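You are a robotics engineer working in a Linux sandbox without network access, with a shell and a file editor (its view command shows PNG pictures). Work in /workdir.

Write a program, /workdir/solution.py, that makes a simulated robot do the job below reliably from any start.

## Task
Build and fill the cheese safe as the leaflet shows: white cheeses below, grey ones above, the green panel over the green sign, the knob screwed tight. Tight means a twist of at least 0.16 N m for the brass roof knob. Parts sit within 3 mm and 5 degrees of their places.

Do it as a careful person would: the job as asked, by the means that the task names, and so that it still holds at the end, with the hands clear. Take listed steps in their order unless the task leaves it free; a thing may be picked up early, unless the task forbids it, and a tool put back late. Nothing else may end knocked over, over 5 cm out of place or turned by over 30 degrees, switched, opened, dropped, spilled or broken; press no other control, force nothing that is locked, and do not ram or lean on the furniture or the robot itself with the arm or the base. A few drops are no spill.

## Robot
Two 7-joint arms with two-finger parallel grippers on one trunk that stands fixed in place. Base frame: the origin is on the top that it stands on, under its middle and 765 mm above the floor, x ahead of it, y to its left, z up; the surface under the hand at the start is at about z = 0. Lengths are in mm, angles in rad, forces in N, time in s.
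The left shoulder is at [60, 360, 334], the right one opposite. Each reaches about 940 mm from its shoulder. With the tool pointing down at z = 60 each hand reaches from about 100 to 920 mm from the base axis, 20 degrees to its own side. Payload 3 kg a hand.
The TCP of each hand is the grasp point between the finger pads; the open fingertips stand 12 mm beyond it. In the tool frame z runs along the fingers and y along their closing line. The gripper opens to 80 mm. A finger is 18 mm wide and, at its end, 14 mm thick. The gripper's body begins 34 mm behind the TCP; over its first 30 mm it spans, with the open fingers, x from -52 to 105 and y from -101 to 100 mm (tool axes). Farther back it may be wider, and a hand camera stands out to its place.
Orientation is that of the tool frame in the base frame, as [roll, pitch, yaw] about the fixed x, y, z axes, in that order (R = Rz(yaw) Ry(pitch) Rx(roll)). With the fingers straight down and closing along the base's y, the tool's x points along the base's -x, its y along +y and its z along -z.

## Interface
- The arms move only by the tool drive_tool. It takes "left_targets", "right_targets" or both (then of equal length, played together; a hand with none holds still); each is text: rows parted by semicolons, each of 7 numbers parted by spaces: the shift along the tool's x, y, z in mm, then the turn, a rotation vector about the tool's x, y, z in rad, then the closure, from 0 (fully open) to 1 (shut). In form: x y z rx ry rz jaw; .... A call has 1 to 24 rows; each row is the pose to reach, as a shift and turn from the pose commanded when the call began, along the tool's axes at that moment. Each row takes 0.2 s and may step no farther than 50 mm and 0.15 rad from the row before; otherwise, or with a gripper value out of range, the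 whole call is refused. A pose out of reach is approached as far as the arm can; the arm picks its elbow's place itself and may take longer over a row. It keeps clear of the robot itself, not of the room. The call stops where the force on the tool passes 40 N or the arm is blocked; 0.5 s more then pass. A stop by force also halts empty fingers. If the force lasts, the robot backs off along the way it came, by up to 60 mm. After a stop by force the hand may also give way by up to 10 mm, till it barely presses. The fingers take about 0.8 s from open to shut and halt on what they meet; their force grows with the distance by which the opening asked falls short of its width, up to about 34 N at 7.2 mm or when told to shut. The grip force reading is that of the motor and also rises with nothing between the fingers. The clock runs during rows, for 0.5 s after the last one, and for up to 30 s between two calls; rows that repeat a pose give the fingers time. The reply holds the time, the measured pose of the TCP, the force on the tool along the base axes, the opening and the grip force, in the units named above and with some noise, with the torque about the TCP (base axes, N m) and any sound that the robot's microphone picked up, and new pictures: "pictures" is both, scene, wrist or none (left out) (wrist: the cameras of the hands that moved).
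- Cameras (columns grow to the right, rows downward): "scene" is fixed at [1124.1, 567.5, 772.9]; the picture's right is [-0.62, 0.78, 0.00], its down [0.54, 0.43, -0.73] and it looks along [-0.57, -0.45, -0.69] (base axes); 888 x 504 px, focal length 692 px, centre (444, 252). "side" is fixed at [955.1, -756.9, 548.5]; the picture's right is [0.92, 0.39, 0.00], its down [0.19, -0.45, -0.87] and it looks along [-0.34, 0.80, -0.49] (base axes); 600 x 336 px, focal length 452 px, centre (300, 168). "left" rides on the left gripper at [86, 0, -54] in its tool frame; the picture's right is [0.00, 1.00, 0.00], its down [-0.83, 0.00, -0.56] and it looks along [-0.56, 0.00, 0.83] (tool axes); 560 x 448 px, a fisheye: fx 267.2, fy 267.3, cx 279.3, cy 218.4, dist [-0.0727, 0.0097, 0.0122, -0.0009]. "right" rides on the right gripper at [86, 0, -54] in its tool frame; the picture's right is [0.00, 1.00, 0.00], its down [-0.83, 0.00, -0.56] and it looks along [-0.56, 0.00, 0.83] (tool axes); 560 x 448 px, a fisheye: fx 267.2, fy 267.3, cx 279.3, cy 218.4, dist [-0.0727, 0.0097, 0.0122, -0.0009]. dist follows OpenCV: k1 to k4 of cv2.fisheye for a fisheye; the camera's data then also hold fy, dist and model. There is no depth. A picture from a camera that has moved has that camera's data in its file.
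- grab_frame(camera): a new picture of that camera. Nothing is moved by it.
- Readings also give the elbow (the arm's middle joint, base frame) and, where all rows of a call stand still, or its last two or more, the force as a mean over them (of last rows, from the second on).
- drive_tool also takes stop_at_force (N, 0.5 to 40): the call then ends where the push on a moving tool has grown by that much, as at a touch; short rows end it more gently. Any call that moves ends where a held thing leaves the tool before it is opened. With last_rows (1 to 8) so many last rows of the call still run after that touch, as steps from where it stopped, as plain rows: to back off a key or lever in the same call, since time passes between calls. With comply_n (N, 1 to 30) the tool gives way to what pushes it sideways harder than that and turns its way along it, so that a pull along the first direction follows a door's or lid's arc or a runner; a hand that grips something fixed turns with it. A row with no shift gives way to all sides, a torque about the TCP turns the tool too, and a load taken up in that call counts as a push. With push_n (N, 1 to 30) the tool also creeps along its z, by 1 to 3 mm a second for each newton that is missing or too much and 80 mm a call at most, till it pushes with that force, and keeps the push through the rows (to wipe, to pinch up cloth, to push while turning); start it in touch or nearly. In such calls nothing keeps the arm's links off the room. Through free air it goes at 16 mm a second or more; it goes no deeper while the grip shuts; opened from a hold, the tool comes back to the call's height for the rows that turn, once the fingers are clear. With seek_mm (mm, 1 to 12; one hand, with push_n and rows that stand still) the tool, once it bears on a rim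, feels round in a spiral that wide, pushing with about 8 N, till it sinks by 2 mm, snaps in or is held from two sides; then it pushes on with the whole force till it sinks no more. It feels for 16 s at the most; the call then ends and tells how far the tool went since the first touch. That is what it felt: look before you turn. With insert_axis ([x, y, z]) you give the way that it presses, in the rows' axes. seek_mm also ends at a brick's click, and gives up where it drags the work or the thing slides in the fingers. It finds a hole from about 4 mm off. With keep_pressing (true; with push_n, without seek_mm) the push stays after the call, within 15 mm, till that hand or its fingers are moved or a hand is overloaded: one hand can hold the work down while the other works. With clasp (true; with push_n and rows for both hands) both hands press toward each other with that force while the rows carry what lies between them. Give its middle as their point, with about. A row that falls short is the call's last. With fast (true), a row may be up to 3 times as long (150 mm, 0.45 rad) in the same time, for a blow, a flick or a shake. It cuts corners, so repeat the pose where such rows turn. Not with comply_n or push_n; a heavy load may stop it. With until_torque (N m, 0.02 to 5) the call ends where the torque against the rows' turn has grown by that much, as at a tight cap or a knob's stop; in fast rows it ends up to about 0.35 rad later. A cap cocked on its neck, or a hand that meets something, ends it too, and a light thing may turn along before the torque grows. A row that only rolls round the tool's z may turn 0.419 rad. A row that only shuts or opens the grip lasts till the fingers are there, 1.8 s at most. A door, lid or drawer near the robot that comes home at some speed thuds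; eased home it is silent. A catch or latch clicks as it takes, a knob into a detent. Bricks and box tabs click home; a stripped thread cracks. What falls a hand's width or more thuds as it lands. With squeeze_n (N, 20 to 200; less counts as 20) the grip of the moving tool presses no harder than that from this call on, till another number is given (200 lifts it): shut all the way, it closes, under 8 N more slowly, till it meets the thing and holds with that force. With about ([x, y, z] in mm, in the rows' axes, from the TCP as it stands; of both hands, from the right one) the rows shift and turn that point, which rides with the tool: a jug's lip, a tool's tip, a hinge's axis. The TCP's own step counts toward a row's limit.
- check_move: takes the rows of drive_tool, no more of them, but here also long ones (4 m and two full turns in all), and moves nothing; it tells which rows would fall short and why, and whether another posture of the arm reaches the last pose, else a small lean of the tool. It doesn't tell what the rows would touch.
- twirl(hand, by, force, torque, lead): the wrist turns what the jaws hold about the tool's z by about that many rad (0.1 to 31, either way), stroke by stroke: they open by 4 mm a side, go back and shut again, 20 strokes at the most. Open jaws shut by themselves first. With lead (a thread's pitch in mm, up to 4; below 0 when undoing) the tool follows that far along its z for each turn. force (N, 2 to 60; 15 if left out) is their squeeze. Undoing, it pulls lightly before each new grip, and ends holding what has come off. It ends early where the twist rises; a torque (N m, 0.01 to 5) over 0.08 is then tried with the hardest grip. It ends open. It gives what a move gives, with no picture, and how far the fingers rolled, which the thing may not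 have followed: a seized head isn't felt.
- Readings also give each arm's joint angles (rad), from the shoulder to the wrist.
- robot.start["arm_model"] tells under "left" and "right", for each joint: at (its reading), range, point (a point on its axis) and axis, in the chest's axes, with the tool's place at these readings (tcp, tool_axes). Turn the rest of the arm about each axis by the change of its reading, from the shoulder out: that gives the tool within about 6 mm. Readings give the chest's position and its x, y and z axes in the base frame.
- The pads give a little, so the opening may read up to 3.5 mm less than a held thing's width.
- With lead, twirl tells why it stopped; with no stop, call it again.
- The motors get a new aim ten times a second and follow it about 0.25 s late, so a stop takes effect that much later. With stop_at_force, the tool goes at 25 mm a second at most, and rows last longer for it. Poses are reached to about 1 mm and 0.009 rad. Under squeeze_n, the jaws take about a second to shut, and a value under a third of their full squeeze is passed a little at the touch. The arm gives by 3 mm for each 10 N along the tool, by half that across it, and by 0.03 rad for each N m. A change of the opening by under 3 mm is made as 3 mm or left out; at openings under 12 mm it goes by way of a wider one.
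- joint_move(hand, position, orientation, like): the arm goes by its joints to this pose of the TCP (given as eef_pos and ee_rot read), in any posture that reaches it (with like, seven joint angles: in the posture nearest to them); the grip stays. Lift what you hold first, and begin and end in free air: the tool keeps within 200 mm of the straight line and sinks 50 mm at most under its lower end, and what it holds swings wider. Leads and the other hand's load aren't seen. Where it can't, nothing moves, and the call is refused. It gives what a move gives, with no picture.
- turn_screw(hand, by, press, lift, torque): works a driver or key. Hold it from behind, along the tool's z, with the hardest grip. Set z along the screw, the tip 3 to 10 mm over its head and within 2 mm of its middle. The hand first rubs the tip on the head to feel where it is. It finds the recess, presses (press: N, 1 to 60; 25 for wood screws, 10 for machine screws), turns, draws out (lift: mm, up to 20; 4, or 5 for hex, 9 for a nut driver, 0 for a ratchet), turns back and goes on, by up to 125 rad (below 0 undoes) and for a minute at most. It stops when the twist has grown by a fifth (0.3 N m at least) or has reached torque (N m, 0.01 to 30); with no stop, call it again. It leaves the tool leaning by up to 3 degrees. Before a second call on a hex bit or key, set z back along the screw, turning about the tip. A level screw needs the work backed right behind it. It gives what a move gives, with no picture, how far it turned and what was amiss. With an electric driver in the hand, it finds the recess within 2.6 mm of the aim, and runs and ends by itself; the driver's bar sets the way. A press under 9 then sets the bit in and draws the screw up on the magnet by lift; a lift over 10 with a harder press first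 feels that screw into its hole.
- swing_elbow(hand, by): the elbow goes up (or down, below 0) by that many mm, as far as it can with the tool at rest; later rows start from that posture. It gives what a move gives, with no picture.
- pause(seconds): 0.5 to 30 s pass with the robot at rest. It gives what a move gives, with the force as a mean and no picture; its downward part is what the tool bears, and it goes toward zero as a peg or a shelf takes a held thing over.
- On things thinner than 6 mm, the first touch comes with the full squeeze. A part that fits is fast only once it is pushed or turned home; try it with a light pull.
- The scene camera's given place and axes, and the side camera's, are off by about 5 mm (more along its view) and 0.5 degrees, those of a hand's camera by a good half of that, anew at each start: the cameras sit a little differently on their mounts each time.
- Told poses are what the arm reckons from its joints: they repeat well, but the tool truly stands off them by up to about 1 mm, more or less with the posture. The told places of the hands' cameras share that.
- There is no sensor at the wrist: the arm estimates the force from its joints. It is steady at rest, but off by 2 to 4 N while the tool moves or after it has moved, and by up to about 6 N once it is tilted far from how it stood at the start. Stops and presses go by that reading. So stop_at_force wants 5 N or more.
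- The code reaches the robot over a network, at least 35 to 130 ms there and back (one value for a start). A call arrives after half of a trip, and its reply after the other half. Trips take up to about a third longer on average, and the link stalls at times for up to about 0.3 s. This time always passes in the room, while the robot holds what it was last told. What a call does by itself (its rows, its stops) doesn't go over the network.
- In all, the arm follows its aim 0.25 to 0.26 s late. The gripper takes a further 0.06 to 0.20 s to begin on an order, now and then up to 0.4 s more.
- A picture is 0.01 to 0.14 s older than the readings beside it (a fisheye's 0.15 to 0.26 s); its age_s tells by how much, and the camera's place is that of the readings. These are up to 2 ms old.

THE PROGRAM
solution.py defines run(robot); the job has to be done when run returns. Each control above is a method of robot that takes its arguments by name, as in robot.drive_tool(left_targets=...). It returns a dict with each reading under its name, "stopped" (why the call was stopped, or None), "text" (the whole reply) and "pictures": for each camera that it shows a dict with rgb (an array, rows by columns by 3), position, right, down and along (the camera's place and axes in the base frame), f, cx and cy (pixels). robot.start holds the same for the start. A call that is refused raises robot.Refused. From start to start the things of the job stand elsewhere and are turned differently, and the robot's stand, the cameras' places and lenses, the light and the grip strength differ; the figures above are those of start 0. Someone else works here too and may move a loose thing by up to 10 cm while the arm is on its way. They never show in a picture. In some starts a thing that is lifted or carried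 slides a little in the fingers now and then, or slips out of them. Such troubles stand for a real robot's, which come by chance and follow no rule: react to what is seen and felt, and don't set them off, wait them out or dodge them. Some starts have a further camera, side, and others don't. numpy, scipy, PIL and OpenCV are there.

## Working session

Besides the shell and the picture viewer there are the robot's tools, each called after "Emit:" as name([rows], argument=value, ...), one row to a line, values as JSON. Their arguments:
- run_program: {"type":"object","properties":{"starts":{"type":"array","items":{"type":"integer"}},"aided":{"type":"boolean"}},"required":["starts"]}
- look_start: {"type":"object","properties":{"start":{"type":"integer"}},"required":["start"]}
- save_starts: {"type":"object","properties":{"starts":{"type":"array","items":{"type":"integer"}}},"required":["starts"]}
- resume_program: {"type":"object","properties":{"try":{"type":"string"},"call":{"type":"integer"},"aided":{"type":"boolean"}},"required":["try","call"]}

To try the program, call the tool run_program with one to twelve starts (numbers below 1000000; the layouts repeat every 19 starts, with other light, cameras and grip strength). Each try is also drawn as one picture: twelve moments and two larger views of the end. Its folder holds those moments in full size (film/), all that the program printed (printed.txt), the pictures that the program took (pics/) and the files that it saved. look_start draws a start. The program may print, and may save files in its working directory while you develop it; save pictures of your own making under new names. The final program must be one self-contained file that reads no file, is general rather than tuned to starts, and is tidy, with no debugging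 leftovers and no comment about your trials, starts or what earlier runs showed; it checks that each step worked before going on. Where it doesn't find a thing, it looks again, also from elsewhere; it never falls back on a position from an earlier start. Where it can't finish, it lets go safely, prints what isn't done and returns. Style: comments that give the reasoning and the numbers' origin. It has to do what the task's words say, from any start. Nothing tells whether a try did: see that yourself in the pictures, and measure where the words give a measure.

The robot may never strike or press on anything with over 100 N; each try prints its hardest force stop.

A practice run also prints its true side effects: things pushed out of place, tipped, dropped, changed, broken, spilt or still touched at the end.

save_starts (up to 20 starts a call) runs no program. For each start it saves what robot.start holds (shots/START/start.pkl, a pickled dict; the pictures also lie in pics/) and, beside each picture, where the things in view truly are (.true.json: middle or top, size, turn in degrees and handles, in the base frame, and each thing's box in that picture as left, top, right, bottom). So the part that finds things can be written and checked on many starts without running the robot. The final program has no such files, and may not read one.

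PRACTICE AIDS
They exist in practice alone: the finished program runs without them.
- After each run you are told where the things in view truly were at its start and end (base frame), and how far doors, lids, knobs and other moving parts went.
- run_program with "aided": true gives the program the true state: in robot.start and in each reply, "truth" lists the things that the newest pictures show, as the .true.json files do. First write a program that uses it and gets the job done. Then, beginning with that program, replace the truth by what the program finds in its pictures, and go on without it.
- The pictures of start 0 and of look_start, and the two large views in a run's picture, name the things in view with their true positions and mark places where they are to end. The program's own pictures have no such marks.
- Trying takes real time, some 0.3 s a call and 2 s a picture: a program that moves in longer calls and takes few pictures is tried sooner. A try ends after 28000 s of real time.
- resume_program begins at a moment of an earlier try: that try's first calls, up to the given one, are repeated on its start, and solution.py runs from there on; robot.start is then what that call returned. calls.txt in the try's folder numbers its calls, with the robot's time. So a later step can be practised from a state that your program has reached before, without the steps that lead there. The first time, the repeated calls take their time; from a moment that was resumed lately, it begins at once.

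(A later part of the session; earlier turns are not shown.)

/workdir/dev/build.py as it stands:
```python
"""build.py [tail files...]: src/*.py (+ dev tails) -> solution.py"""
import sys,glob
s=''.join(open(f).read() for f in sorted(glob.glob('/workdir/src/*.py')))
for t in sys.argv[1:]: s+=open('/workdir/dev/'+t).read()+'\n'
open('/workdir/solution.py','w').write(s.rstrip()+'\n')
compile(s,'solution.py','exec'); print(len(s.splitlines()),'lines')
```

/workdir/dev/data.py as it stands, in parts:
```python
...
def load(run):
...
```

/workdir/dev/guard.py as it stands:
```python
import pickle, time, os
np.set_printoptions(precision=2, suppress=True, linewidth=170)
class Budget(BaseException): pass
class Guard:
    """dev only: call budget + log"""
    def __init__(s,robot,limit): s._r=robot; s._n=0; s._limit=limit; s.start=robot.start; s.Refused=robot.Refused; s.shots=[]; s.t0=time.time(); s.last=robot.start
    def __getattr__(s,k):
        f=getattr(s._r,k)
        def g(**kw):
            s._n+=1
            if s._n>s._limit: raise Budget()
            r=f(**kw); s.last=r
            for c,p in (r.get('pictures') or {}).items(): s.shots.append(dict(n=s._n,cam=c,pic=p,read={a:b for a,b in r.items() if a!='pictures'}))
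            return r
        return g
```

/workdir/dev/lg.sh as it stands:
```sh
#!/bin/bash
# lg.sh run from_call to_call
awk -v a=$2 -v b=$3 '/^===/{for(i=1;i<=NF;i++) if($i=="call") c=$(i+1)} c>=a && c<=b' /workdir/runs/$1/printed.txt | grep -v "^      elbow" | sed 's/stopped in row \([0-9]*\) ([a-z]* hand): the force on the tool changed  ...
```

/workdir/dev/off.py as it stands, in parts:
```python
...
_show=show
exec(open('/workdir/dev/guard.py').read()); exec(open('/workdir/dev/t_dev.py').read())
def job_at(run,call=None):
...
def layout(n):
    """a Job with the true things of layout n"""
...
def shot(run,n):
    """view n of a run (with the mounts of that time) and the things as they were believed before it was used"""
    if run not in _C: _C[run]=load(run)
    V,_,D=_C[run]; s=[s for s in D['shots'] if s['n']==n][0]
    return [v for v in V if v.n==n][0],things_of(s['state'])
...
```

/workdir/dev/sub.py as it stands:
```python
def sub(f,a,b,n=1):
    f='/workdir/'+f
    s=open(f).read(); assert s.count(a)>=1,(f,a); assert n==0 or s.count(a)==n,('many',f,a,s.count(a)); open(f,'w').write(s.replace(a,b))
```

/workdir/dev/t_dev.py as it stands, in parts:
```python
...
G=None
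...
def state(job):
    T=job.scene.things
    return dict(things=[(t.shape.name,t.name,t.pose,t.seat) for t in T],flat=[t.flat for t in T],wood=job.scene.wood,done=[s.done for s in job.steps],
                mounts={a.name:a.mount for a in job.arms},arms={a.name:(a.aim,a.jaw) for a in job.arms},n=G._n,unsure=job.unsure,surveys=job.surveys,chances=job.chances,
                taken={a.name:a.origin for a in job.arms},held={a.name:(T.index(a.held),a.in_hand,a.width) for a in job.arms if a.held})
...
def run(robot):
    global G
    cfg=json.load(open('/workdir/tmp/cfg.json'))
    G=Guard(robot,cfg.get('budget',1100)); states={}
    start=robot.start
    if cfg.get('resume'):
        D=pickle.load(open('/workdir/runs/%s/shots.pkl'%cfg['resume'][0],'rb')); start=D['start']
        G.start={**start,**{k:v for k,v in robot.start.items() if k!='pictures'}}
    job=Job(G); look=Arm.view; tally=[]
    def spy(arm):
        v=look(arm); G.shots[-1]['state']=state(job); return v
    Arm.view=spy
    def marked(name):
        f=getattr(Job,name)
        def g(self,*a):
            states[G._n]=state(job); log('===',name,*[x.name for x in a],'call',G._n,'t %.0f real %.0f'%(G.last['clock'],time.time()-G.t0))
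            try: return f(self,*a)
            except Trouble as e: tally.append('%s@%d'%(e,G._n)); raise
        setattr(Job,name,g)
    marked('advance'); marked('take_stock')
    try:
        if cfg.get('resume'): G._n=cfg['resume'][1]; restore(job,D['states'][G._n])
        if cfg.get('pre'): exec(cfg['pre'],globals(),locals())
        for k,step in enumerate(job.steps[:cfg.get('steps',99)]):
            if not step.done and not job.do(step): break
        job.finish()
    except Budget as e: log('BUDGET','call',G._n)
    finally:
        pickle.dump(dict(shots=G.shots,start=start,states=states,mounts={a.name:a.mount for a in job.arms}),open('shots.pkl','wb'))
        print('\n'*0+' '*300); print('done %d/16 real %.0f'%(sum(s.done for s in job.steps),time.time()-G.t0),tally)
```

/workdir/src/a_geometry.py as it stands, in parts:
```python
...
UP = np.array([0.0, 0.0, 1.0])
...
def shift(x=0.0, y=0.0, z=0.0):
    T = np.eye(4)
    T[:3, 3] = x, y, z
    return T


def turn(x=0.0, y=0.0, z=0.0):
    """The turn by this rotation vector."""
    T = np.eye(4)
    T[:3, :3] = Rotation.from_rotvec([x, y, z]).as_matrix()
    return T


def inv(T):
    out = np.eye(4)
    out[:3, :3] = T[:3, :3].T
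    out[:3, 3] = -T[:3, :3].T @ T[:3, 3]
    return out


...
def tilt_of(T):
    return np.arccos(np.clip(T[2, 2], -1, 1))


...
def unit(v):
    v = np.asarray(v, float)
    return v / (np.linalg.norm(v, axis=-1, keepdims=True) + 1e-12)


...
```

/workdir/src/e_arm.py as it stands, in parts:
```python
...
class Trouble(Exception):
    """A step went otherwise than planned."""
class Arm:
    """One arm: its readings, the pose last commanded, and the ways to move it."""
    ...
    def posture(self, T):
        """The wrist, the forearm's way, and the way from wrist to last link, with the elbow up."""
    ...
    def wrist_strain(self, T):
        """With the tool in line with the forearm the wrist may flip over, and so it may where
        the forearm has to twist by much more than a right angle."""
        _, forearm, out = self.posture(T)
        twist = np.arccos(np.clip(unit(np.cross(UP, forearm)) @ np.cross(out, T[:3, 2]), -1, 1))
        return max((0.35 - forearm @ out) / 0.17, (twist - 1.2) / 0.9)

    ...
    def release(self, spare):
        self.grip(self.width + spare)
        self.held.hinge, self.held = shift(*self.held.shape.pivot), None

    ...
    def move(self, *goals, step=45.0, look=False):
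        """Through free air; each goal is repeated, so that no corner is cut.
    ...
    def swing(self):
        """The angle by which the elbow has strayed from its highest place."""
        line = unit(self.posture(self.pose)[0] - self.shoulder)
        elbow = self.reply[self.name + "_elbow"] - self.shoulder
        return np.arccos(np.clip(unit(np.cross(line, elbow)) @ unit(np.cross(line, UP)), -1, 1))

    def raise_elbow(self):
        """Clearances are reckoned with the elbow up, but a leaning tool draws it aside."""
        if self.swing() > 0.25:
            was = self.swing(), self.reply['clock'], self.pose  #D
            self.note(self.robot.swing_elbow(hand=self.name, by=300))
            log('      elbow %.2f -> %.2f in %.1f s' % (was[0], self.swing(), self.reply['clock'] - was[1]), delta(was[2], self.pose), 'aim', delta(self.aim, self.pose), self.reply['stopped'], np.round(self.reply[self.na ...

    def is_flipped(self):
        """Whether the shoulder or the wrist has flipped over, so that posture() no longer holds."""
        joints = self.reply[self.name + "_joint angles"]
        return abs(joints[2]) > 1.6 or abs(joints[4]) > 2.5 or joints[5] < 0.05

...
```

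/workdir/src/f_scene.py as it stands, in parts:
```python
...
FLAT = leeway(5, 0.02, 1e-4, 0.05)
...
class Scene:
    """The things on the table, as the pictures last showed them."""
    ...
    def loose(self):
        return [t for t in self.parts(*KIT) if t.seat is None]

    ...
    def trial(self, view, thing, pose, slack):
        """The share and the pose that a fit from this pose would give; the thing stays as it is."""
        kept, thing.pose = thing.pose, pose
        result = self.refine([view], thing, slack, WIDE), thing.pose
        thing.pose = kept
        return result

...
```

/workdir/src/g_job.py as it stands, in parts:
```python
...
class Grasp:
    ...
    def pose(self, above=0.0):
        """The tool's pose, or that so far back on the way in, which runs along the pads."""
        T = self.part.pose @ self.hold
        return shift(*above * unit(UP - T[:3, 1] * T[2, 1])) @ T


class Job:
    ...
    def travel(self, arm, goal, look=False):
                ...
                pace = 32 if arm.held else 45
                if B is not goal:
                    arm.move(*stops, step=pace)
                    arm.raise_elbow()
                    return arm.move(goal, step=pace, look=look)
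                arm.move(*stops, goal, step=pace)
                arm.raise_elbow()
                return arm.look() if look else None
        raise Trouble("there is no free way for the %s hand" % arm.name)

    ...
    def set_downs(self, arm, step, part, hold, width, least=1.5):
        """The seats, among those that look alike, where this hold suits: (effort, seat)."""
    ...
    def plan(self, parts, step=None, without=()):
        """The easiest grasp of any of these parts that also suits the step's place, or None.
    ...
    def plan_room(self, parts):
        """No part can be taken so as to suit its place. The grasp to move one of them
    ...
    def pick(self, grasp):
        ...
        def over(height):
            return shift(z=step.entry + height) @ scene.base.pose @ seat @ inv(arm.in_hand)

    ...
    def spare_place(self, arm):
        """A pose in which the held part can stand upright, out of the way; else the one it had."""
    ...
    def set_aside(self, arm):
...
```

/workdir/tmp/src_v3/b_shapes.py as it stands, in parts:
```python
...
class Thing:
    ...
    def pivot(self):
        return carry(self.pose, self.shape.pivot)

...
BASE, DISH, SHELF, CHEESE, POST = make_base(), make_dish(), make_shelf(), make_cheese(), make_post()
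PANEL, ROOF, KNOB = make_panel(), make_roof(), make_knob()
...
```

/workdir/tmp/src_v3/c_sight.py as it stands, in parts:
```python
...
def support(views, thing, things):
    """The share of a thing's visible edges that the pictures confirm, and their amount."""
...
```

```bash
cd /workdir; diff -rq src tmp/src_v3; cat tmp/a.txt tmp/b.txt > tmp/plans_old.txt; sed -i "s/^sub('\([a-g]_\)/sub('src\/\1/" tmp/ed.py; python tmp/ed.py && python dev/build.py guard.py t_dev.py && diff -rq src tmp/src_v3 && echo same; (python dev/allplans.py 0 1 2 3 4 5 6 7 8 > tmp/a.txt 2>&1 &  python dev/allplans.py 9 10 11 12 13 15 16 17 18 > tmp/b.txt 2>&1; wait); cat tmp/a.txt tmp/b.txt | cut -c1-250
```

```text
1895 lines
Files src/a_geometry.py and tmp/src_v3/a_geometry.py differ
Files src/e_arm.py and tmp/src_v3/e_arm.py differ
Files src/f_scene.py and tmp/src_v3/f_scene.py differ
Files src/g_job.py and tmp/src_v3/g_job.py differ
0 10s 
1 13s 
2 20s ROOM for grey cheese: left post p0 [445. 310.] -> [698. 232.   8.] (3s)
3 15s white c:l p45 g3.3 s0.2 e2 | knob:r p1 g3.1 s0.7 e0
4 13s grey ch:l p38 g4.3 s0.9 e2
5 14s 
6 11s 
7 23s ROOM for grey cheese: left post p0 [439. 311.] -> [474. 248.   8.] (4s) | grey ch:l p30 g3.7 s0.9 e2
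8 15s 
9 13s ROOM for knob: right knob p20 [ 530. -166.] -> [ 538. -264.    8.] (0s)
10 14s white c:l p15 g2.8 s0.0 e2 | white c:l p45 g2.2 s0.1 e2 | knob:r p1 g3.3 s0.0 e0
11 12s 
12 37s ROOM for grey cheese: left post p0 [525. 308.] -> [650. 232.   8.] (13s) | ROOM for grey cheese: left plain panel p0 [527. 412.] -> [538. 248.   8.] (6s)
13 26s ROOM for grey cheese: left post p0 [685. 304.] -> [426. 248.   8.] (4s)
15 15s 
16 16s white c:l p30 g3.2 s0.1 e2 | grey ch:l p45 g2.0 s0.0 e2
17 27s ROOM for white cheese: left post p0 [605. 306.] -> [714. 168.   0.] (10s)
18 14s white c:l p30 g3.2 s0.1 e2
```

```bash
cd /workdir; cat > tmp/t.py <<'E'
exec(open('/workdir/dev/off.py').read())
log=lambda *a:None
def wr(arm,T):
    _,f,out=arm.posture(T); return np.arccos(np.clip(unit(np.cross(UP,f))@np.cross(out,T[:3,2]),-1,1)),np.arccos(f@T[:3,2])
def ws(self,T):
    _, forearm, out = self.posture(T)
    twist = np.arccos(np.clip(unit(np.cross(UP, forearm)) @ np.cross(out, T[:3, 2]), -1, 1))
    return max((0.35 - forearm @ out) / A, (twist - 1.2) / B)
Arm.wrist_strain=ws
for A,B in ((0.17,0.9),(0.17,1.3),(0.22,1.3)):
  for n in map(int,sys.argv[1:]):
    job=layout(n); row=[]
    for step in job.steps[:6]:
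        for k in range(4):
            parts=[t for t in job.scene.loose() if t.name==step.name]
            g=job.plan(parts,step)
            if g: break
            g=job.plan_room(parts)
            a=g.arm; a.held,a.in_hand,a.width,a.aim=g.part,inv(g.hold),g.width,g.pose(); was=g.part.pivot[:2]
            goal=job.spare_place(a); row.append('ROOM %s %s'%(g.part.name,was.round())); g.part.pose=goal; a.held=None
        p=g.part; c,seat=min(job.set_downs(g.arm,step,p,g.hold,g.width),key=lambda o:o[0])
        if p.shape is CHEESE: row.append('%s p%.0f (%.2f %.2f)>(%.2f %.2f)'%(p.pivot[:2].round(),np.degrees(tilt_of(g.pose()@turn(x=np.pi))),*wr(g.arm,g.pose()),*wr(g.arm,job.scene.base.pose@seat@g.hold)))
        p.seat=seat; p.pose=job.scene.base.pose@seat
    print(A,B,n,' | '.join(row),flush=True)
E
(python tmp/t.py 4 7 17 > tmp/a.txt & python tmp/t.py 12 18 16 > tmp/b.txt; wait); cat tmp/a.txt tmp/b.txt
```

```text
0.17 0.9 4 [732. 444.] p15 (0.04 1.09)>(0.32 0.90) | [504. 241.] p38 (0.48 1.04)>(0.91 0.87) | [604. 246.] p45 (1.04 0.93)>(1.01 0.96) | [392. 411.] p38 (1.99 0.61)>(0.88 0.90)
0.17 0.9 7 [676. 242.] p30 (0.28 1.27)>(0.92 0.61) | [516. 248.] p45 (1.09 0.89)>(1.18 0.84) | [596. 245.] p45 (0.84 1.06)>(1.17 0.82) | ROOM post [439. 311.] | [384. 388.] p30 (1.97 0.46)>(0.99 0.51)
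0.17 0.9 17 [684. 244.] p30 (0.27 1.30)>(0.35 1.19) | ROOM post [605. 306.] | [524. 248.] p30 (0.29 0.97)>(0.39 1.06) | [583. 247.] p15 (0.58 0.47)>(0.22 0.92) | [351. 391.] p15 (0.02 0.33)>(0.25 0.82)
0.17 1.3 4 [732. 444.] p15 (0.04 1.09)>(0.32 0.90) | [504. 241.] p38 (0.48 1.04)>(0.91 0.87) | [604. 246.] p45 (1.04 0.93)>(1.01 0.96) | [392. 411.] p30 (2.30 0.41)>(0.73 0.82)
0.17 1.3 7 [676. 242.] p30 (0.28 1.27)>(0.92 0.61) | [516. 248.] p45 (1.09 0.89)>(1.18 0.84) | [596. 245.] p45 (0.84 1.06)>(1.17 0.82) | [384. 388.] p30 (2.45 0.41)>(0.87 0.66)
0.17 1.3 17 [684. 244.] p30 (0.27 1.30)>(0.35 1.19) | ROOM post [605. 306.] | [524. 248.] p30 (0.29 0.97)>(0.39 1.06) | [583. 247.] p15 (0.58 0.47)>(0.22 0.92) | [351. 391.] p15 (0.02 0.33)>(0.25 0.82)
0.22 1.3 4 [732. 444.] p15 (0.04 1.09)>(0.32 0.90) | [504. 241.] p0 (0.00 0.23)>(0.00 0.67) | [604. 246.] p45 (1.04 0.93)>(1.01 0.96) | [392. 411.] p30 (2.30 0.41)>(0.73 0.82)
0.22 1.3 7 [676. 242.] p30 (0.28 1.27)>(0.92 0.61) | [516. 248.] p45 (1.09 0.89)>(1.18 0.84) | [596. 245.] p45 (0.84 1.06)>(1.17 0.82) | [384. 388.] p30 (2.45 0.41)>(0.87 0.66)
0.22 1.3 17 [684. 244.] p30 (0.27 1.30)>(0.35 1.19) | ROOM post [605. 306.] | [524. 248.] p30 (0.29 0.97)>(0.39 1.06) | [583. 247.] p15 (0.58 0.47)>(0.22 0.92) | [351. 391.] p15 (0.02 0.33)>(0.25 0.82)
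0.17 0.9 12 [684. 244.] p30 (0.27 1.30)>(0.88 0.68) | [524. 248.] p45 (1.07 0.90)>(1.02 0.95) | [604. 246.] p45 (0.83 1.07)>(0.65 1.29) | ROOM post [525. 308.] | ROOM plain panel [527. 412.] | [490. 418.] p15 (0.08 0.58)>(0.48 0.58)
0.17 0.9 18 [524. 248.] p45 (1.07 0.90)>(0.54 1.36) | [684. 245.] p30 (0.27 1.30)>(1.15 0.47) | [604. 246.] p45 (0.65 1.22)>(0.53 1.41) | [270. 340.] p45 (0.46 0.84)>(1.40 0.71)
0.17 0.9 16 [524. 248.] p45 (1.07 0.90)>(1.39 0.66) | [684. 245.] p30 (0.27 1.29)>(1.04 0.49) | [287. 360.] p45 (0.59 0.84)>(1.33 0.67) | [604. 246.] p45 (0.49 1.35)>(1.34 0.70)
0.17 1.3 12 [684. 244.] p30 (0.27 1.30)>(0.88 0.68) | [524. 248.] p45 (1.07 0.90)>(1.02 0.95) | [604. 246.] p45 (0.83 1.07)>(0.65 1.29) | ROOM plain panel [447. 413.] | [490. 418.] p38 (2.39 0.46)>(0.82 0.94)
0.17 1.3 18 [524. 248.] p45 (1.07 0.90)>(0.54 1.36) | [684. 245.] p45 (0.64 1.35)>(1.47 0.71) | [604. 246.] p45 (0.65 1.22)>(0.53 1.41) | [270. 340.] p45 (0.46 0.84)>(1.40 0.71)
0.17 1.3 16 [524. 248.] p45 (1.07 0.90)>(1.39 0.66) | [684. 245.] p45 (0.64 1.35)>(1.40 0.70) | [287. 360.] p45 (0.59 0.84)>(1.33 0.67) | [604. 246.] p45 (0.49 1.35)>(1.34 0.70)
0.22 1.3 12 [684. 244.] p30 (0.27 1.30)>(0.88 0.68) | [524. 248.] p45 (1.07 0.90)>(1.02 0.95) | [604. 246.] p45 (0.83 1.07)>(0.65 1.29) | ROOM plain panel [447. 413.] | [490. 418.] p38 (2.39 0.46)>(0.82 0.94)
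0.22 1.3 18 [524. 248.] p45 (1.07 0.90)>(0.54 1.36) | [684. 245.] p45 (0.64 1.35)>(1.47 0.71) | [604. 246.] p45 (0.65 1.22)>(0.53 1.41) | [270. 340.] p45 (0.46 0.84)>(1.40 0.71)
0.22 1.3 16 [524. 248.] p45 (1.07 0.90)>(1.39 0.66) | [684. 245.] p45 (0.64 1.35)>(1.40 0.70) | [287. 360.] p45 (0.59 0.84)>(1.33 0.67) | [604. 246.] p45 (0.49 1.35)>(1.34 0.70)
```

```bash
cd /workdir; cat > tmp/ed.py <<'E'
exec(open('dev/sub.py').read())
sub('src/e_arm.py','(twist - 1.2) / 0.9)','(twist - 1.1) / 1.45)')
sub('src/e_arm.py','''        """With the tool in line with the forearm the wrist may flip over, and so it may where
        the forearm has to twist by much more than a right angle."""''','''        """With the tool in line with the forearm the wrist may flip over. The forearm's twist
        ends at 2.86 rad; 0.3 rad of that are kept spare."""''')
sub('src/e_arm.py','abs(joints[4]) > 2.5 or','abs(joints[4]) > 2.7 or')
sub('dev/t_dev.py','''    global G
''','''    global G
    import sys
    real=sys.stdout; sys.stdout=open('log.txt','w',buffering=1)
    try: last=run2(robot)
    finally:
        sys.stdout.close(); sys.stdout=real
        print(open('log.txt').read()[-json.load(open('/workdir/tmp/cfg.json')).get('echo',0)-len(LAST[0]):])
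LAST=['']
def run2(robot):
    global G
''')
sub('dev/t_dev.py','''        print('\\n'*0+' '*300); print('done %d/16 real %.0f'%(sum(s.done for s in job.steps),time.time()-G.t0),tally)''','''        LAST[0]=('done %d/16 real %.0f calls %d %s'%(sum(s.done for s in job.steps),time.time()-G.t0,G._n,tally))[:500]+'\\n'; print(LAST[0],end='')''')
sub('dev/lg.sh','/workdir/runs/$1/printed.txt','$(ls /workdir/runs/$1/log.txt /workdir/runs/$1/printed.txt 2>/dev/null | head -1)')
E
python tmp/ed.py; python dev/build.py guard.py t_dev.py; echo '{"steps":3,"resume":["024_start37",87],"budget":160}' > tmp/cfg.json
```

```text
1904 lines
```

Emit:
resume_program(try="024_start37", call=87)

```text
start 37: the program ran to its end; ended at 239 s after 19 calls; force stops 0; side effects: none; picture: runs/025_start37/film.png
truly, at the start (base frame, mm): cheese safe base middle [519.0, 52.0, 14.0], turned 104.0 degrees; goat cheese dish middle [674.0, -198.0, 26.0], turned 89.0 degrees; cheese safe shelf middle [632.0, -337.0, 48.0], turned -1.0 degrees; white goat cheese middle [684.0, 245.0, 19.0], turned 89.0 degrees; white goat cheese middle [524.0, 248.0, 19.0], turned 89.0 degrees; ash goat cheese middle [604.0, 246.0, 19.0], turned 89.0 degrees; ash goat cheese middle [270.0, 340.0, 11.0], turned 154.0 degrees; grooved corner post middle [685.0, 304.0, 66.0], turned 89.0 degrees; grooved corner post middle [605.0, 306.0, 66.0], turned 89.0 degrees; grooved corner post middle [525.0, 308.0, 66.0], turned 89.0 degrees; grooved corner post middle [445.0, 310.0, 66.0], turned 89.0 degrees; plain gauze panel middle [447.0, 413.0, 55.0], turned 89.0 degrees; plain gauze panel middle [527.0, 412.0, 55.0], turned 89.0 degrees; plain gauze panel middle [687.0, 408.0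, 55.0], turned 89.0 degrees; green gauze panel middle [607.0, 410.0, 55.0], turned 89.0 degrees; cheese safe roof middle [394.0, -326.0, 34.0], turned 40.0 degrees
truly, at the end (base frame, mm): cheese safe base middle [519.0, 52.0, 14.0], turned 104.0 degrees; goat cheese dish middle [519.0, 53.0, 41.0], turned 104.0 degrees; cheese safe shelf middle [632.0, -337.0, 48.0], turned -1.0 degrees; white goat cheese middle [526.0, 23.0, 42.0], turned 58.0 degrees; white goat cheese middle [513.0, 81.0, 42.0], turned -57.0 degrees; ash goat cheese middle [604.0, 246.0, 19.0], turned 89.0 degrees; ash goat cheese middle [270.0, 340.0, 11.0], turned 154.0 degrees; grooved corner post middle [685.0, 305.0, 66.0], turned 89.0 degrees; grooved corner post middle [605.0, 316.0, 66.0], turned 89.0 degrees; grooved corner post middle [525.0, 308.0, 66.0], turned 89.0 degrees; grooved corner post middle [445.0, 310.0, 66.0], turned 88.0 degrees; plain gauze panel middle [447.0, 414.0, 55.0], turned 89.0 degrees; plain gauze panel middle [527.0, 412.0, 55.0], turned 89.0 degrees; plain gauze panel middle [687.0, 408.0, 55.0], turned 89.0 degrees; green gauze panel middle [607.0, 410.0, 55.0], turned 89.0 degrees; cheese safe roof middle [394.0, -326.0, 34.0], turned 40.0 degrees
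done 3/16 real 49 calls 106 []
```

```bash
cd /workdir; bash dev/lg.sh 025_start37 0 999 200; grep "unflip\|elbow" runs/025_start37/log.txt | cut -c1-200; sed -n 86,110p runs/025_start37/calls.txt | tr '\n' ';'
```

```text
=== take_stock call 87 t 196 real 0
 stop: stopped in row 1 (left hand): the arm was blocked (forearm on something outside); the commanded pose is now the measured one short [23.5 -166.2 -243.7] [-31.8 11.6 68.6] F [-0.2 0.8 0.6] T [0.2
 unflip from [516.6 72.2 106.3] yaw 121.0 tilt 134.4 [-0.7 0.9 1. 2.2 -2.5 0.1 -1.8]
 unflip to [479.7 400.1 379.7] yaw 43.3 tilt 179.8 [-0.2 -0.4 0.1 2.4 0. 1.2 -0.1] None 203.2
=== advance white cheese call 96 t 214 real 25
 held 0.18 [0.3 0.1 4.9] [-0. 0. 0.] SLID 0.67
 safe 0.79 [0.7 0.9 0.1] [-0.1 -0. 0.]
 settled [0.8 0.2 6.6] [0.1 -0.1 -0.1]
 down: h 0.5 [-0.3 -3.6 6.3]
 safe 0.77 [-0.2 -0. -0.1] [-0. -0. -0.1]
 check 0.90 free 0.91 [1.1 -0.5 -0.7] [-1.3 -0.5 0.]
done 3/16 real 49 calls 106 []
      unflip from [516.6  72.2 106.3] yaw 121.0 tilt 134.4 [-0.7  0.9  1.   2.2 -2.5  0.1 -1.8]
      unflip to [479.7 400.1 379.7] yaw 43.3 tilt 179.8 [-0.2 -0.4  0.1  2.4  0.   1.2 -0.1] None 203.2
86 193.6 s drive_tool;87 195.7 s drive_tool;88 197.7 s drive_tool;89 203.2 s joint_move;90 204.8 s drive_tool;91 207.9 s drive_tool;92 208.8 s drive_tool;93 210.9 s drive_tool;94 211.9 s drive_tool;95 213.5 s drive_tool;96 214.5 s drive_tool;97 217.5 s drive_tool;98 221.5 s drive_tool;99 222.9 s drive_tool;100 226.0 s drive_tool;101 228.1 s drive_tool;102 229.5 s drive_tool;103 230.5 s drive_tool;104 232.6 s drive_tool;105 235.3 s drive_tool;106 239.0 s drive_tool;
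```

View /workdir/runs/025_start37/film.png

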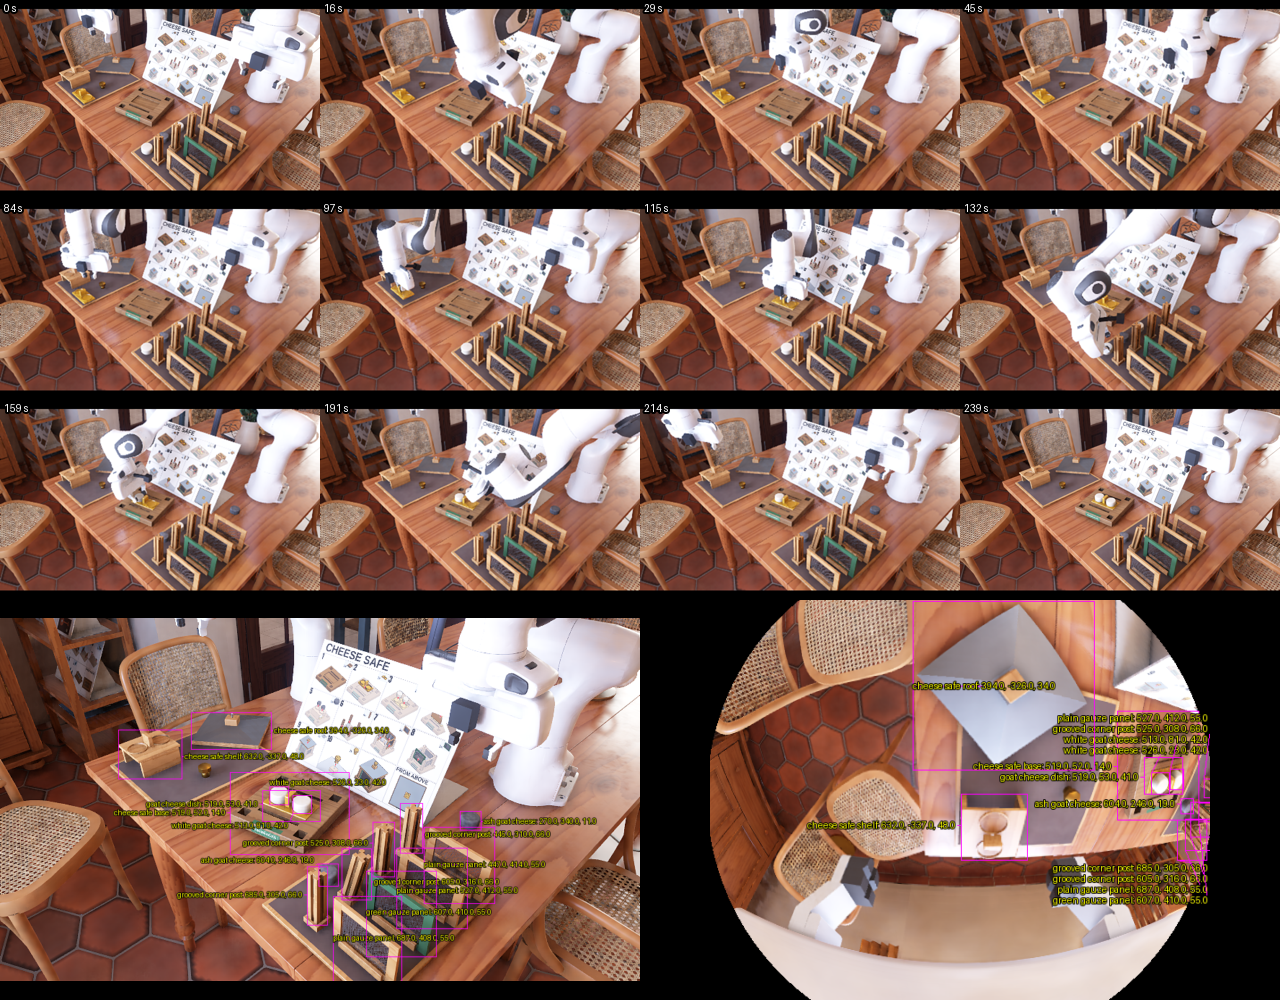

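```bash
cd /workdir; cat > tmp/ed.py <<'E'
exec(open('dev/sub.py').read())
sub('src/g_job.py','''        raise Trouble("there is no free way''','''        raise Trouble("there is no free way''')
sub('src/e_arm.py','''        if self.swing() > 0.25:
''','''        log('      joints', np.round(self.reply[self.name + '_joint angles'], 1), self.pose[:3, 3].round(), 'swing %.2f' % self.swing())  #D
        if self.swing() > 0.25:
''')
sub('dev/lg.sh','grep -v "^      elbow"','grep -v "^      elbow\\|^      joints"')
E
python tmp/ed.py; python dev/build.py guard.py t_dev.py; echo '{"steps":6,"resume":["024_start37",72],"budget":260}' > tmp/cfg.json
```

```text
1905 lines
```

Emit:
resume_program(try="024_start37", call=72)

```text
start 37: the program ran to its end; ended at 334 s after 76 calls; force stops 0; side effects: none; picture: runs/026_start37/film.png
truly, at the start (base frame, mm): cheese safe base middle [519.0, 52.0, 14.0], turned 104.0 degrees; goat cheese dish middle [674.0, -198.0, 26.0], turned 89.0 degrees; cheese safe shelf middle [632.0, -337.0, 48.0], turned -1.0 degrees; white goat cheese middle [684.0, 245.0, 19.0], turned 89.0 degrees; white goat cheese middle [524.0, 248.0, 19.0], turned 89.0 degrees; ash goat cheese middle [604.0, 246.0, 19.0], turned 89.0 degrees; ash goat cheese middle [270.0, 340.0, 11.0], turned 154.0 degrees; grooved corner post middle [685.0, 304.0, 66.0], turned 89.0 degrees; grooved corner post middle [605.0, 306.0, 66.0], turned 89.0 degrees; grooved corner post middle [525.0, 308.0, 66.0], turned 89.0 degrees; grooved corner post middle [445.0, 310.0, 66.0], turned 89.0 degrees; plain gauze panel middle [447.0, 413.0, 55.0], turned 89.0 degrees; plain gauze panel middle [527.0, 412.0, 55.0], turned 89.0 degrees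; plain gauze panel middle [687.0, 408.0, 55.0], turned 89.0 degrees; green gauze panel middle [607.0, 410.0, 55.0], turned 89.0 degrees; cheese safe roof middle [394.0, -326.0, 34.0], turned 40.0 degrees
truly, at the end (base frame, mm): cheese safe base middle [519.0, 52.0, 14.0], turned 104.0 degrees; goat cheese dish middle [519.0, 53.0, 41.0], turned 104.0 degrees; cheese safe shelf middle [520.0, 52.0, 63.0], turned 104.0 degrees; white goat cheese middle [526.0, 23.0, 42.0], turned 58.0 degrees; white goat cheese middle [512.0, 81.0, 42.0], turned -78.0 degrees; ash goat cheese middle [527.0, 24.0, 85.0], turned 74.0 degrees; ash goat cheese middle [512.0, 81.0, 85.0], turned -166.0 degrees; grooved corner post middle [685.0, 304.0, 66.0], turned 89.0 degrees; grooved corner post middle [605.0, 306.0, 66.0], turned 89.0 degrees; grooved corner post middle [525.0, 308.0, 66.0], turned 89.0 degrees; grooved corner post middle [445.0, 310.0, 66.0], turned 89.0 degrees; plain gauze panel middle [447.0, 413.0, 55.0], turned 89.0 degrees; plain gauze panel middle [527.0, 412.0, 55.0], turned 89.0 degrees; plain gauze panel middle [687.0, 408.0, 55.0], turned 89.0 degrees; green gauze panel middle [607.0, 410.0, 55.0], turned 89.0 degrees; cheese safe roof middle [394.0, -326.0, 34.0], turned 40.0 degrees
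done 6/16 real 196 calls 148 []
```

```bash
cd /workdir; sed 's/  */ /g' runs/026_start37/log.txt | grep -v "look\|between\|grip\|held\|safe" | cut -c1-150
```

```text
=== advance white cheese call 72 t 161 real 0
plan white cheese for seat left [524.4 248.3 8. ] yaw -0.0 tilt 0.0 hand ] yaw -105.0 tilt 45.0 open 56 cost 7.3
 joints [ 0.3 0.3 0.1 2.3 -1. 1. -0.6] [524. 247. 109.] swing 0.05
 joints [-0.1 0.4 0.6 2.3 1.3 0.5 0.7] [510. 80. 101.] swing 0.22
 settled [-0.4 0. 6.8] [-0.1 0.2 -0.5]
 down: h 0.3 [-1.1 -1. 3.8]
 check 0.92 free 0.92 [-0.3 -0.1 -0.2] [-0.3 -0.1 -0. ]
=== advance shelf call 89 t 200 real 50
plan shelf for seat right [ 632.2 -337. 8. ] yaw -0.6 tilt 0.0 hand 9.5] yaw 89.4 tilt 0.0 open 28 cost 0.4
 joints [-0.3 -0.5 0.3 2.7 0.2 1. -0.2] [439. 390. 290.] swing 0.13
 joints [ 0.5 0.3 -0.5 2.1 0.2 0.7 -1.7] [ 632. -337. 166.] swing 0.17
 joints [ 0.7 0.4 -0. 2. -0. 0.7 -2.7] [520. 53. 150.] swing 0.00
 settled [-0.1 -0.2 7.7] [-0.1 0.1 -0.2]
 stop: stopped in row 6 (right hand): the force on the tool changed by as much as was asked; the commanded pose now lies on the row's line, as far alo
 down: h -0.3 [-2.4 2.1 2.2]
 check 0.75 free 0.75 [ 0.3 -0.2 -0.2] [-0.2 -0.5 -0.3]
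=== advance grey cheese call 107 t 239 real 97
plan grey cheese for seat left [604.3 246.1 8. ] yaw -0.1 tilt 0.0 hand 5] yaw -75.1 tilt 45.0 open 56 cost 6.7
 joints [ 0.2 -0.5 -0.3 2.6 -0.1 1. 0. ] [ 442. -391. 290.] swing 0.12
 joints [-0. 0.6 0.5 1.8 -0.8 1.5 -0.5] [603. 245. 138.] swing 0.28
 elbow 0.28 -> 0.18 in 1.1 s [0.3 0. 0.7] [-0.1 -0.1 0.2] aim [-1. -1.5 -0.1] [-0.2 0.2 -0.1] None [ 0.1 0.6 0.3 1.8 -0.7 1.4 -0.5]
 joints [ 0.4 0.7 0.4 1.6 -0.7 1.6 -0.4] [524. 22. 146.] swing 0.30
 elbow 0.30 -> 0.18 in 1.1 s [0.4 0.5 0.1] [0. 0. 0.] aim [-2.1 -0.8 0.3] [-0.1 0.1 -0.2] None [ 0.6 0.7 0.3 1.6 -0.7 1.5 -0.5]
 settled [-0.1 -0.2 6.5] [-0.2 -0.1 -0.1]
 down: h 0.4 [ 0.9 0. -0.6]
 check 0.72 free 0.76 [-0.2 1.3 -1.7] [ 0.5 -1.6 -0. ]
=== advance grey cheese call 129 t 288 real 148
plan grey cheese for seat left [270.4 340.4 0. ] yaw -0.0 tilt 0.0 hand .5] yaw 45.0 tilt 45.0 open 56 cost 9.4
 joints [-0.1 -0.2 -0.1 2.9 0.4 1.2 0.3] [270. 340. 146.] swing 0.02
 joints [0.2 0.2 0.2 2.4 1.3 0.7 0.8] [510. 79. 153.] swing 0.04
 settled [-0.2 -0.2 6.2] [ 0.1 0.2 -0.3]
 down: h 0.7 [ 0.8 -1.7 4.4]
 check 0.80 free 0.80 [ 0.2 0. -1.1] [-0.5 -0.3 0. ]
 joints [-0. -0.5 -0. 2.7 -0. 1. -0.1] [439. 390. 290.] swing 0.02
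done 6/16 real 196 calls 148 []
```

```bash
cd /workdir; python - <<'E'
import json
pre='''
panel=min(job.scene.parts(PANEL),key=lambda t:t.pivot[0]); new=Job.let_go
def old(self,arm):
    arm.release(12); return arm.move(shift(z=8) @ arm.aim, shift(z=45) @ arm.aim, step=15, look=True)
for k in range(12):
    log('=== round',k,'call',G._n); states[G._n]=state(job)
    Job.let_go=new if k<7 else old
    try:
        g=job.plan([panel]); job.pick(g); job.set_aside(g.arm)
    except Trouble as e: log('TROUBLE',e); break
'''
json.dump({"steps":0,"resume":["024_start42",162],"budget":460,"pre":pre},open('tmp/cfg.json','w'))
E
sed -i "s/exec(cfg\['pre'\],globals(),locals())/exec(cfg['pre'],{**globals(),**locals()})/" dev/t_dev.py; python dev/build.py guard.py t_dev.py
```

```text
1905 lines
```

Emit:
resume_program(try="024_start42", call=162)

```text
start 42: the program ran to its end; ended at 399 s after 21 calls; force stops 1, the hardest at 44 N; side effects: none; picture: runs/027_start42/film.png
truly, at the start (base frame, mm): cheese safe base middle [641.0, 9.0, 14.0], turned 87.0 degrees; goat cheese dish middle [674.0, -198.0, 26.0], turned 89.0 degrees; cheese safe shelf middle [653.0, -337.0, 48.0], turned 89.0 degrees; white goat cheese middle [732.0, 444.0, 19.0], turned -92.0 degrees; white goat cheese middle [504.0, 241.0, 19.0], turned 101.0 degrees; ash goat cheese middle [604.0, 246.0, 19.0], turned 89.0 degrees; ash goat cheese middle [392.0, 410.0, 16.0], turned -144.0 degrees; grooved corner post middle [685.0, 304.0, 66.0], turned 89.0 degrees; grooved corner post middle [605.0, 306.0, 66.0], turned 89.0 degrees; grooved corner post middle [525.0, 308.0, 66.0], turned 89.0 degrees; grooved corner post middle [445.0, 309.0, 66.0], turned 89.0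 degrees; plain gauze panel middle [447.0, 413.0, 55.0], turned 89.0 degrees; plain gauze panel middle [527.0, 412.0, 55.0], turned 89.0 degrees; plain gauze panel middle [687.0, 408.0, 55.0], turned 89.0 degrees; green gauze panel middle [607.0, 410.0, 55.0], turned 89.0 degrees; cheese safe roof middle [438.0, -299.0, 36.0], turned 6.0 degrees
truly, at the end (base frame, mm): cheese safe base middle [640.0, 9.0, 14.0], turned 87.0 degrees; goat cheese dish middle [641.0, 8.0, 41.0], turned 87.0 degrees; cheese safe shelf middle [641.0, 9.0, 63.0], turned 87.0 degrees; white goat cheese middle [639.0, -22.0, 42.0], turned 175.0 degrees; white goat cheese middle [642.0, 39.0, 42.0], turned -29.0 degrees; ash goat cheese middle [639.0, -22.0, 85.0], turned -95.0 degrees; ash goat cheese middle [392.0, 410.0, 16.0], turned -144.0 degrees; grooved corner post middle [685.0, 304.0, 66.0], turned 89.0 degrees; grooved corner post middle [605.0, 306.0, 66.0], turned 89.0 degrees; grooved corner post middle [525.0, 308.0, 66.0], turned 89.0 degrees; grooved corner post middle [445.0, 309.0, 66.0], turned 89.0 degrees; plain gauze panel middle [475.0, 247.0, 55.0], turned 0.0 degrees; plain gauze panel middle [527.0, 412.0, 55.0], turned 89.0 degrees; plain gauze panel middle [687.0, 408.0, 55.0], turned 89.0 degrees; green gauze panel middle [607.0, 410.0, 55.0], turned 89.0 degrees; cheese safe roof middle [438.0, -299.0, 36.0], turned 6.0 degrees
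done 5/16 real 51 calls 183 []
```

```bash
cd /workdir; bash dev/lg.sh 027_start42 0 999 130 | grep -A1 "round\|aside\|down:\|TROUBLE" | grep -v "^--\|^plan"
```

```text
=== round 0 call 162
 aside plain panel [474. 248. 8.] yaw 0.0 tilt 0.0
 held 0.87 [-0.1 0.1 -0.] [0. 0.1 -0.1] 
 down: h 0.2 [0.5 1.3 0.7]
 look 0.83 [0. -1.6 -0.] [0. -0. 0.1]
TROUBLE a green panel nearby is not where it was
done 5/16 real 51 calls 183 []
```

```bash
cd /workdir; python - <<'E'
import json
c=json.load(open('tmp/cfg.json'))
c['pre']=c['pre'].replace("log('TROUBLE',e); break","\n        log('TROUBLE',e)\n        if 'nearby' not in str(e): break")
json.dump(c,open('tmp/cfg.json','w')); print(c['pre'])
E
cat > tmp/t.py <<'E'
exec(open('/workdir/dev/off.py').read())
run='027_start42'
V,_,D=load(run); n=D['shots'][-1]['n']; print([s['n'] for s in D['shots']])
for s in D['shots']:
    v,T=shot(run,s['n']); sc=Scene(); sc.things=T
    print(s['n'],[(t.name[:5],round(float(support([v],t,T)[1])),round(float(sc.trial(v,t,t.pose,FLAT)[0]),2)) for t in T if t.shape in (PANEL,POST) and support([v],t,T)[1]>10])
E
python tmp/t.py
```

```text
panel=min(job.scene.parts(PANEL),key=lambda t:t.pivot[0]); new=Job.let_go
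def old(self,arm):
    arm.release(12); return arm.move(shift(z=8) @ arm.aim, shift(z=45) @ arm.aim, step=15, look=True)
for k in range(12):
    log('=== round',k,'call',G._n); states[G._n]=state(job)
    Job.let_go=new if k<7 else old
    try:
        g=job.plan([panel]); job.pick(g); job.set_aside(g.arm)
    except Trouble as e: 
        log('TROUBLE',e)
        if 'nearby' not in str(e): break

[165, 166, 170, 172, 174, 180]
165 [('post', 110, 0.83), ('plain', 141, 0.81), ('post', 89, 0.69), ('plain', 215, 0.81), ('post', 146, 0.83), ('green', 216, 0.78), ('post', 107, 0.76), ('plain', 141, 0.78)]
166 [('post', 58, 0.76), ('plain', 149, 0.68), ('post', 38, 0.72), ('plain', 236, 0.79), ('post', 106, 0.86), ('green', 188, 0.8), ('post', 55, 0.85), ('plain', 40, 0.75)]
170 [('post', 28, 0.76), ('plain', 151, 0.69), ('plain', 222, 0.83), ('post', 39, 0.84), ('green', 106, 0.77)]
172 [('plain', 122, 0.63), ('post', 75, 0.81), ('plain', 245, 0.81), ('post', 94, 0.86), ('green', 179, 0.78), ('post', 45, 0.84), ('plain', 29, 0.76)]
174 [('post', 198, 0.73), ('plain', 117, 0.84), ('post', 216, 0.81), ('plain', 85, 0.67), ('post', 40, 0.82), ('green', 21, 0.5)]
180 [('post', 184, 0.79), ('plain', 143, 0.8), ('post', 197, 0.83), ('plain', 121, 0.68), ('post', 57, 0.85), ('green', 24, 0.24)]
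```

Emit:
resume_program(try="024_start42", call=162)

```text
start 42: the program ran to its end; ended at 613 s after 149 calls; force stops 0; side effects: none; picture: runs/028_start42/film.png
truly, at the start (base frame, mm): cheese safe base middle [641.0, 9.0, 14.0], turned 87.0 degrees; goat cheese dish middle [674.0, -198.0, 26.0], turned 89.0 degrees; cheese safe shelf middle [653.0, -337.0, 48.0], turned 89.0 degrees; white goat cheese middle [732.0, 444.0, 19.0], turned -92.0 degrees; white goat cheese middle [504.0, 241.0, 19.0], turned 101.0 degrees; ash goat cheese middle [604.0, 246.0, 19.0], turned 89.0 degrees; ash goat cheese middle [392.0, 410.0, 16.0], turned -144.0 degrees; grooved corner post middle [685.0, 304.0, 66.0], turned 89.0 degrees; grooved corner post middle [605.0, 306.0, 66.0], turned 89.0 degrees; grooved corner post middle [525.0, 308.0, 66.0], turned 89.0 degrees; grooved corner post middle [445.0, 309.0, 66.0], turned 89.0 degrees; plain gauze panel middle [447.0, 413.0, 55.0], turned 89.0 degrees; plain gauze panel middle [527.0, 412.0, 55.0], turned 89.0 degrees; plain gauze panel middle [687.0, 408.0, 55.0], turned 89.0 degrees; green gauze panel middle [607.0, 410.0, 55.0], turned 89.0 degrees; cheese safe roof middle [438.0, -299.0, 36.0], turned 6.0 degrees
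truly, at the end (base frame, mm): cheese safe base middle [640.0, 9.0, 14.0], turned 87.0 degrees; goat cheese dish middle [641.0, 8.0, 41.0], turned 87.0 degrees; cheese safe shelf middle [641.0, 9.0, 63.0], turned 87.0 degrees; white goat cheese middle [639.0, -22.0, 42.0], turned 175.0 degrees; white goat cheese middle [642.0, 39.0, 42.0], turned -29.0 degrees; ash goat cheese middle [639.0, -22.0, 85.0], turned -95.0 degrees; ash goat cheese middle [391.0, 410.0, 16.0], turned -144.0 degrees; grooved corner post middle [685.0, 304.0, 66.0], turned 89.0 degrees; grooved corner post middle [605.0, 306.0, 66.0], turned 89.0 degrees; grooved corner post middle [525.0, 317.0, 66.0], turned 89.0 degrees; grooved corner post middle [446.0, 319.0, 66.0], turned 89.0 degrees; plain gauze panel middle [471.0, 245.0, 11.0], turned -1.0 degrees; plain gauze panel middle [527.0, 412.0, 55.0], turned 89.0 degrees; plain gauze panel middle [687.0, 408.0, 55.0], turned 89.0 degrees; green gauze panel middle [607.0, 410.0, 55.0], turned 89.0 degrees; cheese safe roof middle [438.0, -299.0, 36.0], turned 6.0 degrees
done 5/16 real 331 calls 311 []
```

```bash
cd /workdir; bash dev/lg.sh 028_start42 0 999 130 | grep -A1 "aside\|down:\|TROUBLE\|^done" | grep -v "^--\|^plan\|held"
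```

```text
 aside plain panel [474. 248. 8.] yaw 0.0 tilt 0.0
 down: h 0.5 [1.3 2.9 1.2]
 look 0.82 [-0.3 -0.6 -0.] [0. -0. 0.4]
TROUBLE a green panel nearby is not where it was
=== round 1 call 179
 aside plain panel [474. 248. 8.] yaw 0.0 tilt 0.0
 down: h 0.2 [-1.3 2.3 -0.1]
 look 0.89 [-0.1 -0.3 0.] [-0. 0. -0.4]
 aside plain panel [474. 248. 8.] yaw 0.0 tilt 0.0
 down: h 0.0 [1. 0.5 1.4]
 look 0.87 [-0.3 0.3 0.] [-0. -0. 0.3]
 aside plain panel [474. 248. 8.] yaw 0.0 tilt 0.0
 down: h -0.1 [-0.4 -0.8 3.1]
 look 0.86 [0.4 -0.3 0.] [-0. -0. 0.3]
 aside plain panel [474. 248. 8.] yaw 0.0 tilt 0.0
 down: h -0.3 [0.1 -0.6 1.7]
 look 0.84 [0.2 0.8 0.] [-0. -0. -0.]
 aside plain panel [474. 248. 8.] yaw 0.0 tilt 0.0
 down: h 0.0 [0.4 0.5 1.]
 look 0.86 [-0. 0.3 0.] [-0. -0. -0.2]
 aside plain panel [474. 248. 8.] yaw 0.0 tilt 0.0
 down: h 0.0 [1.1 0.6 1.1]
 look 0.87 [-0.4 0. 0.] [0. -0. 0.3]
 aside plain panel [474. 248. 8.] yaw 0.0 tilt 0.0
 down: h 0.0 [0.8 2.6 1.5]
 look 0.86 [0.4 -0.1 0.] [0. 0. -0.2]
 aside plain panel [474. 248. 8.] yaw 0.0 tilt 0.0
 down: h -0.1 [1.8 1. -0.5]
 look 0.31 [-2.3 -1.1 0.] [0. 0. -0.9]
TROUBLE the plain panel is not where it was
done 5/16 real 331 calls 311 []
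```

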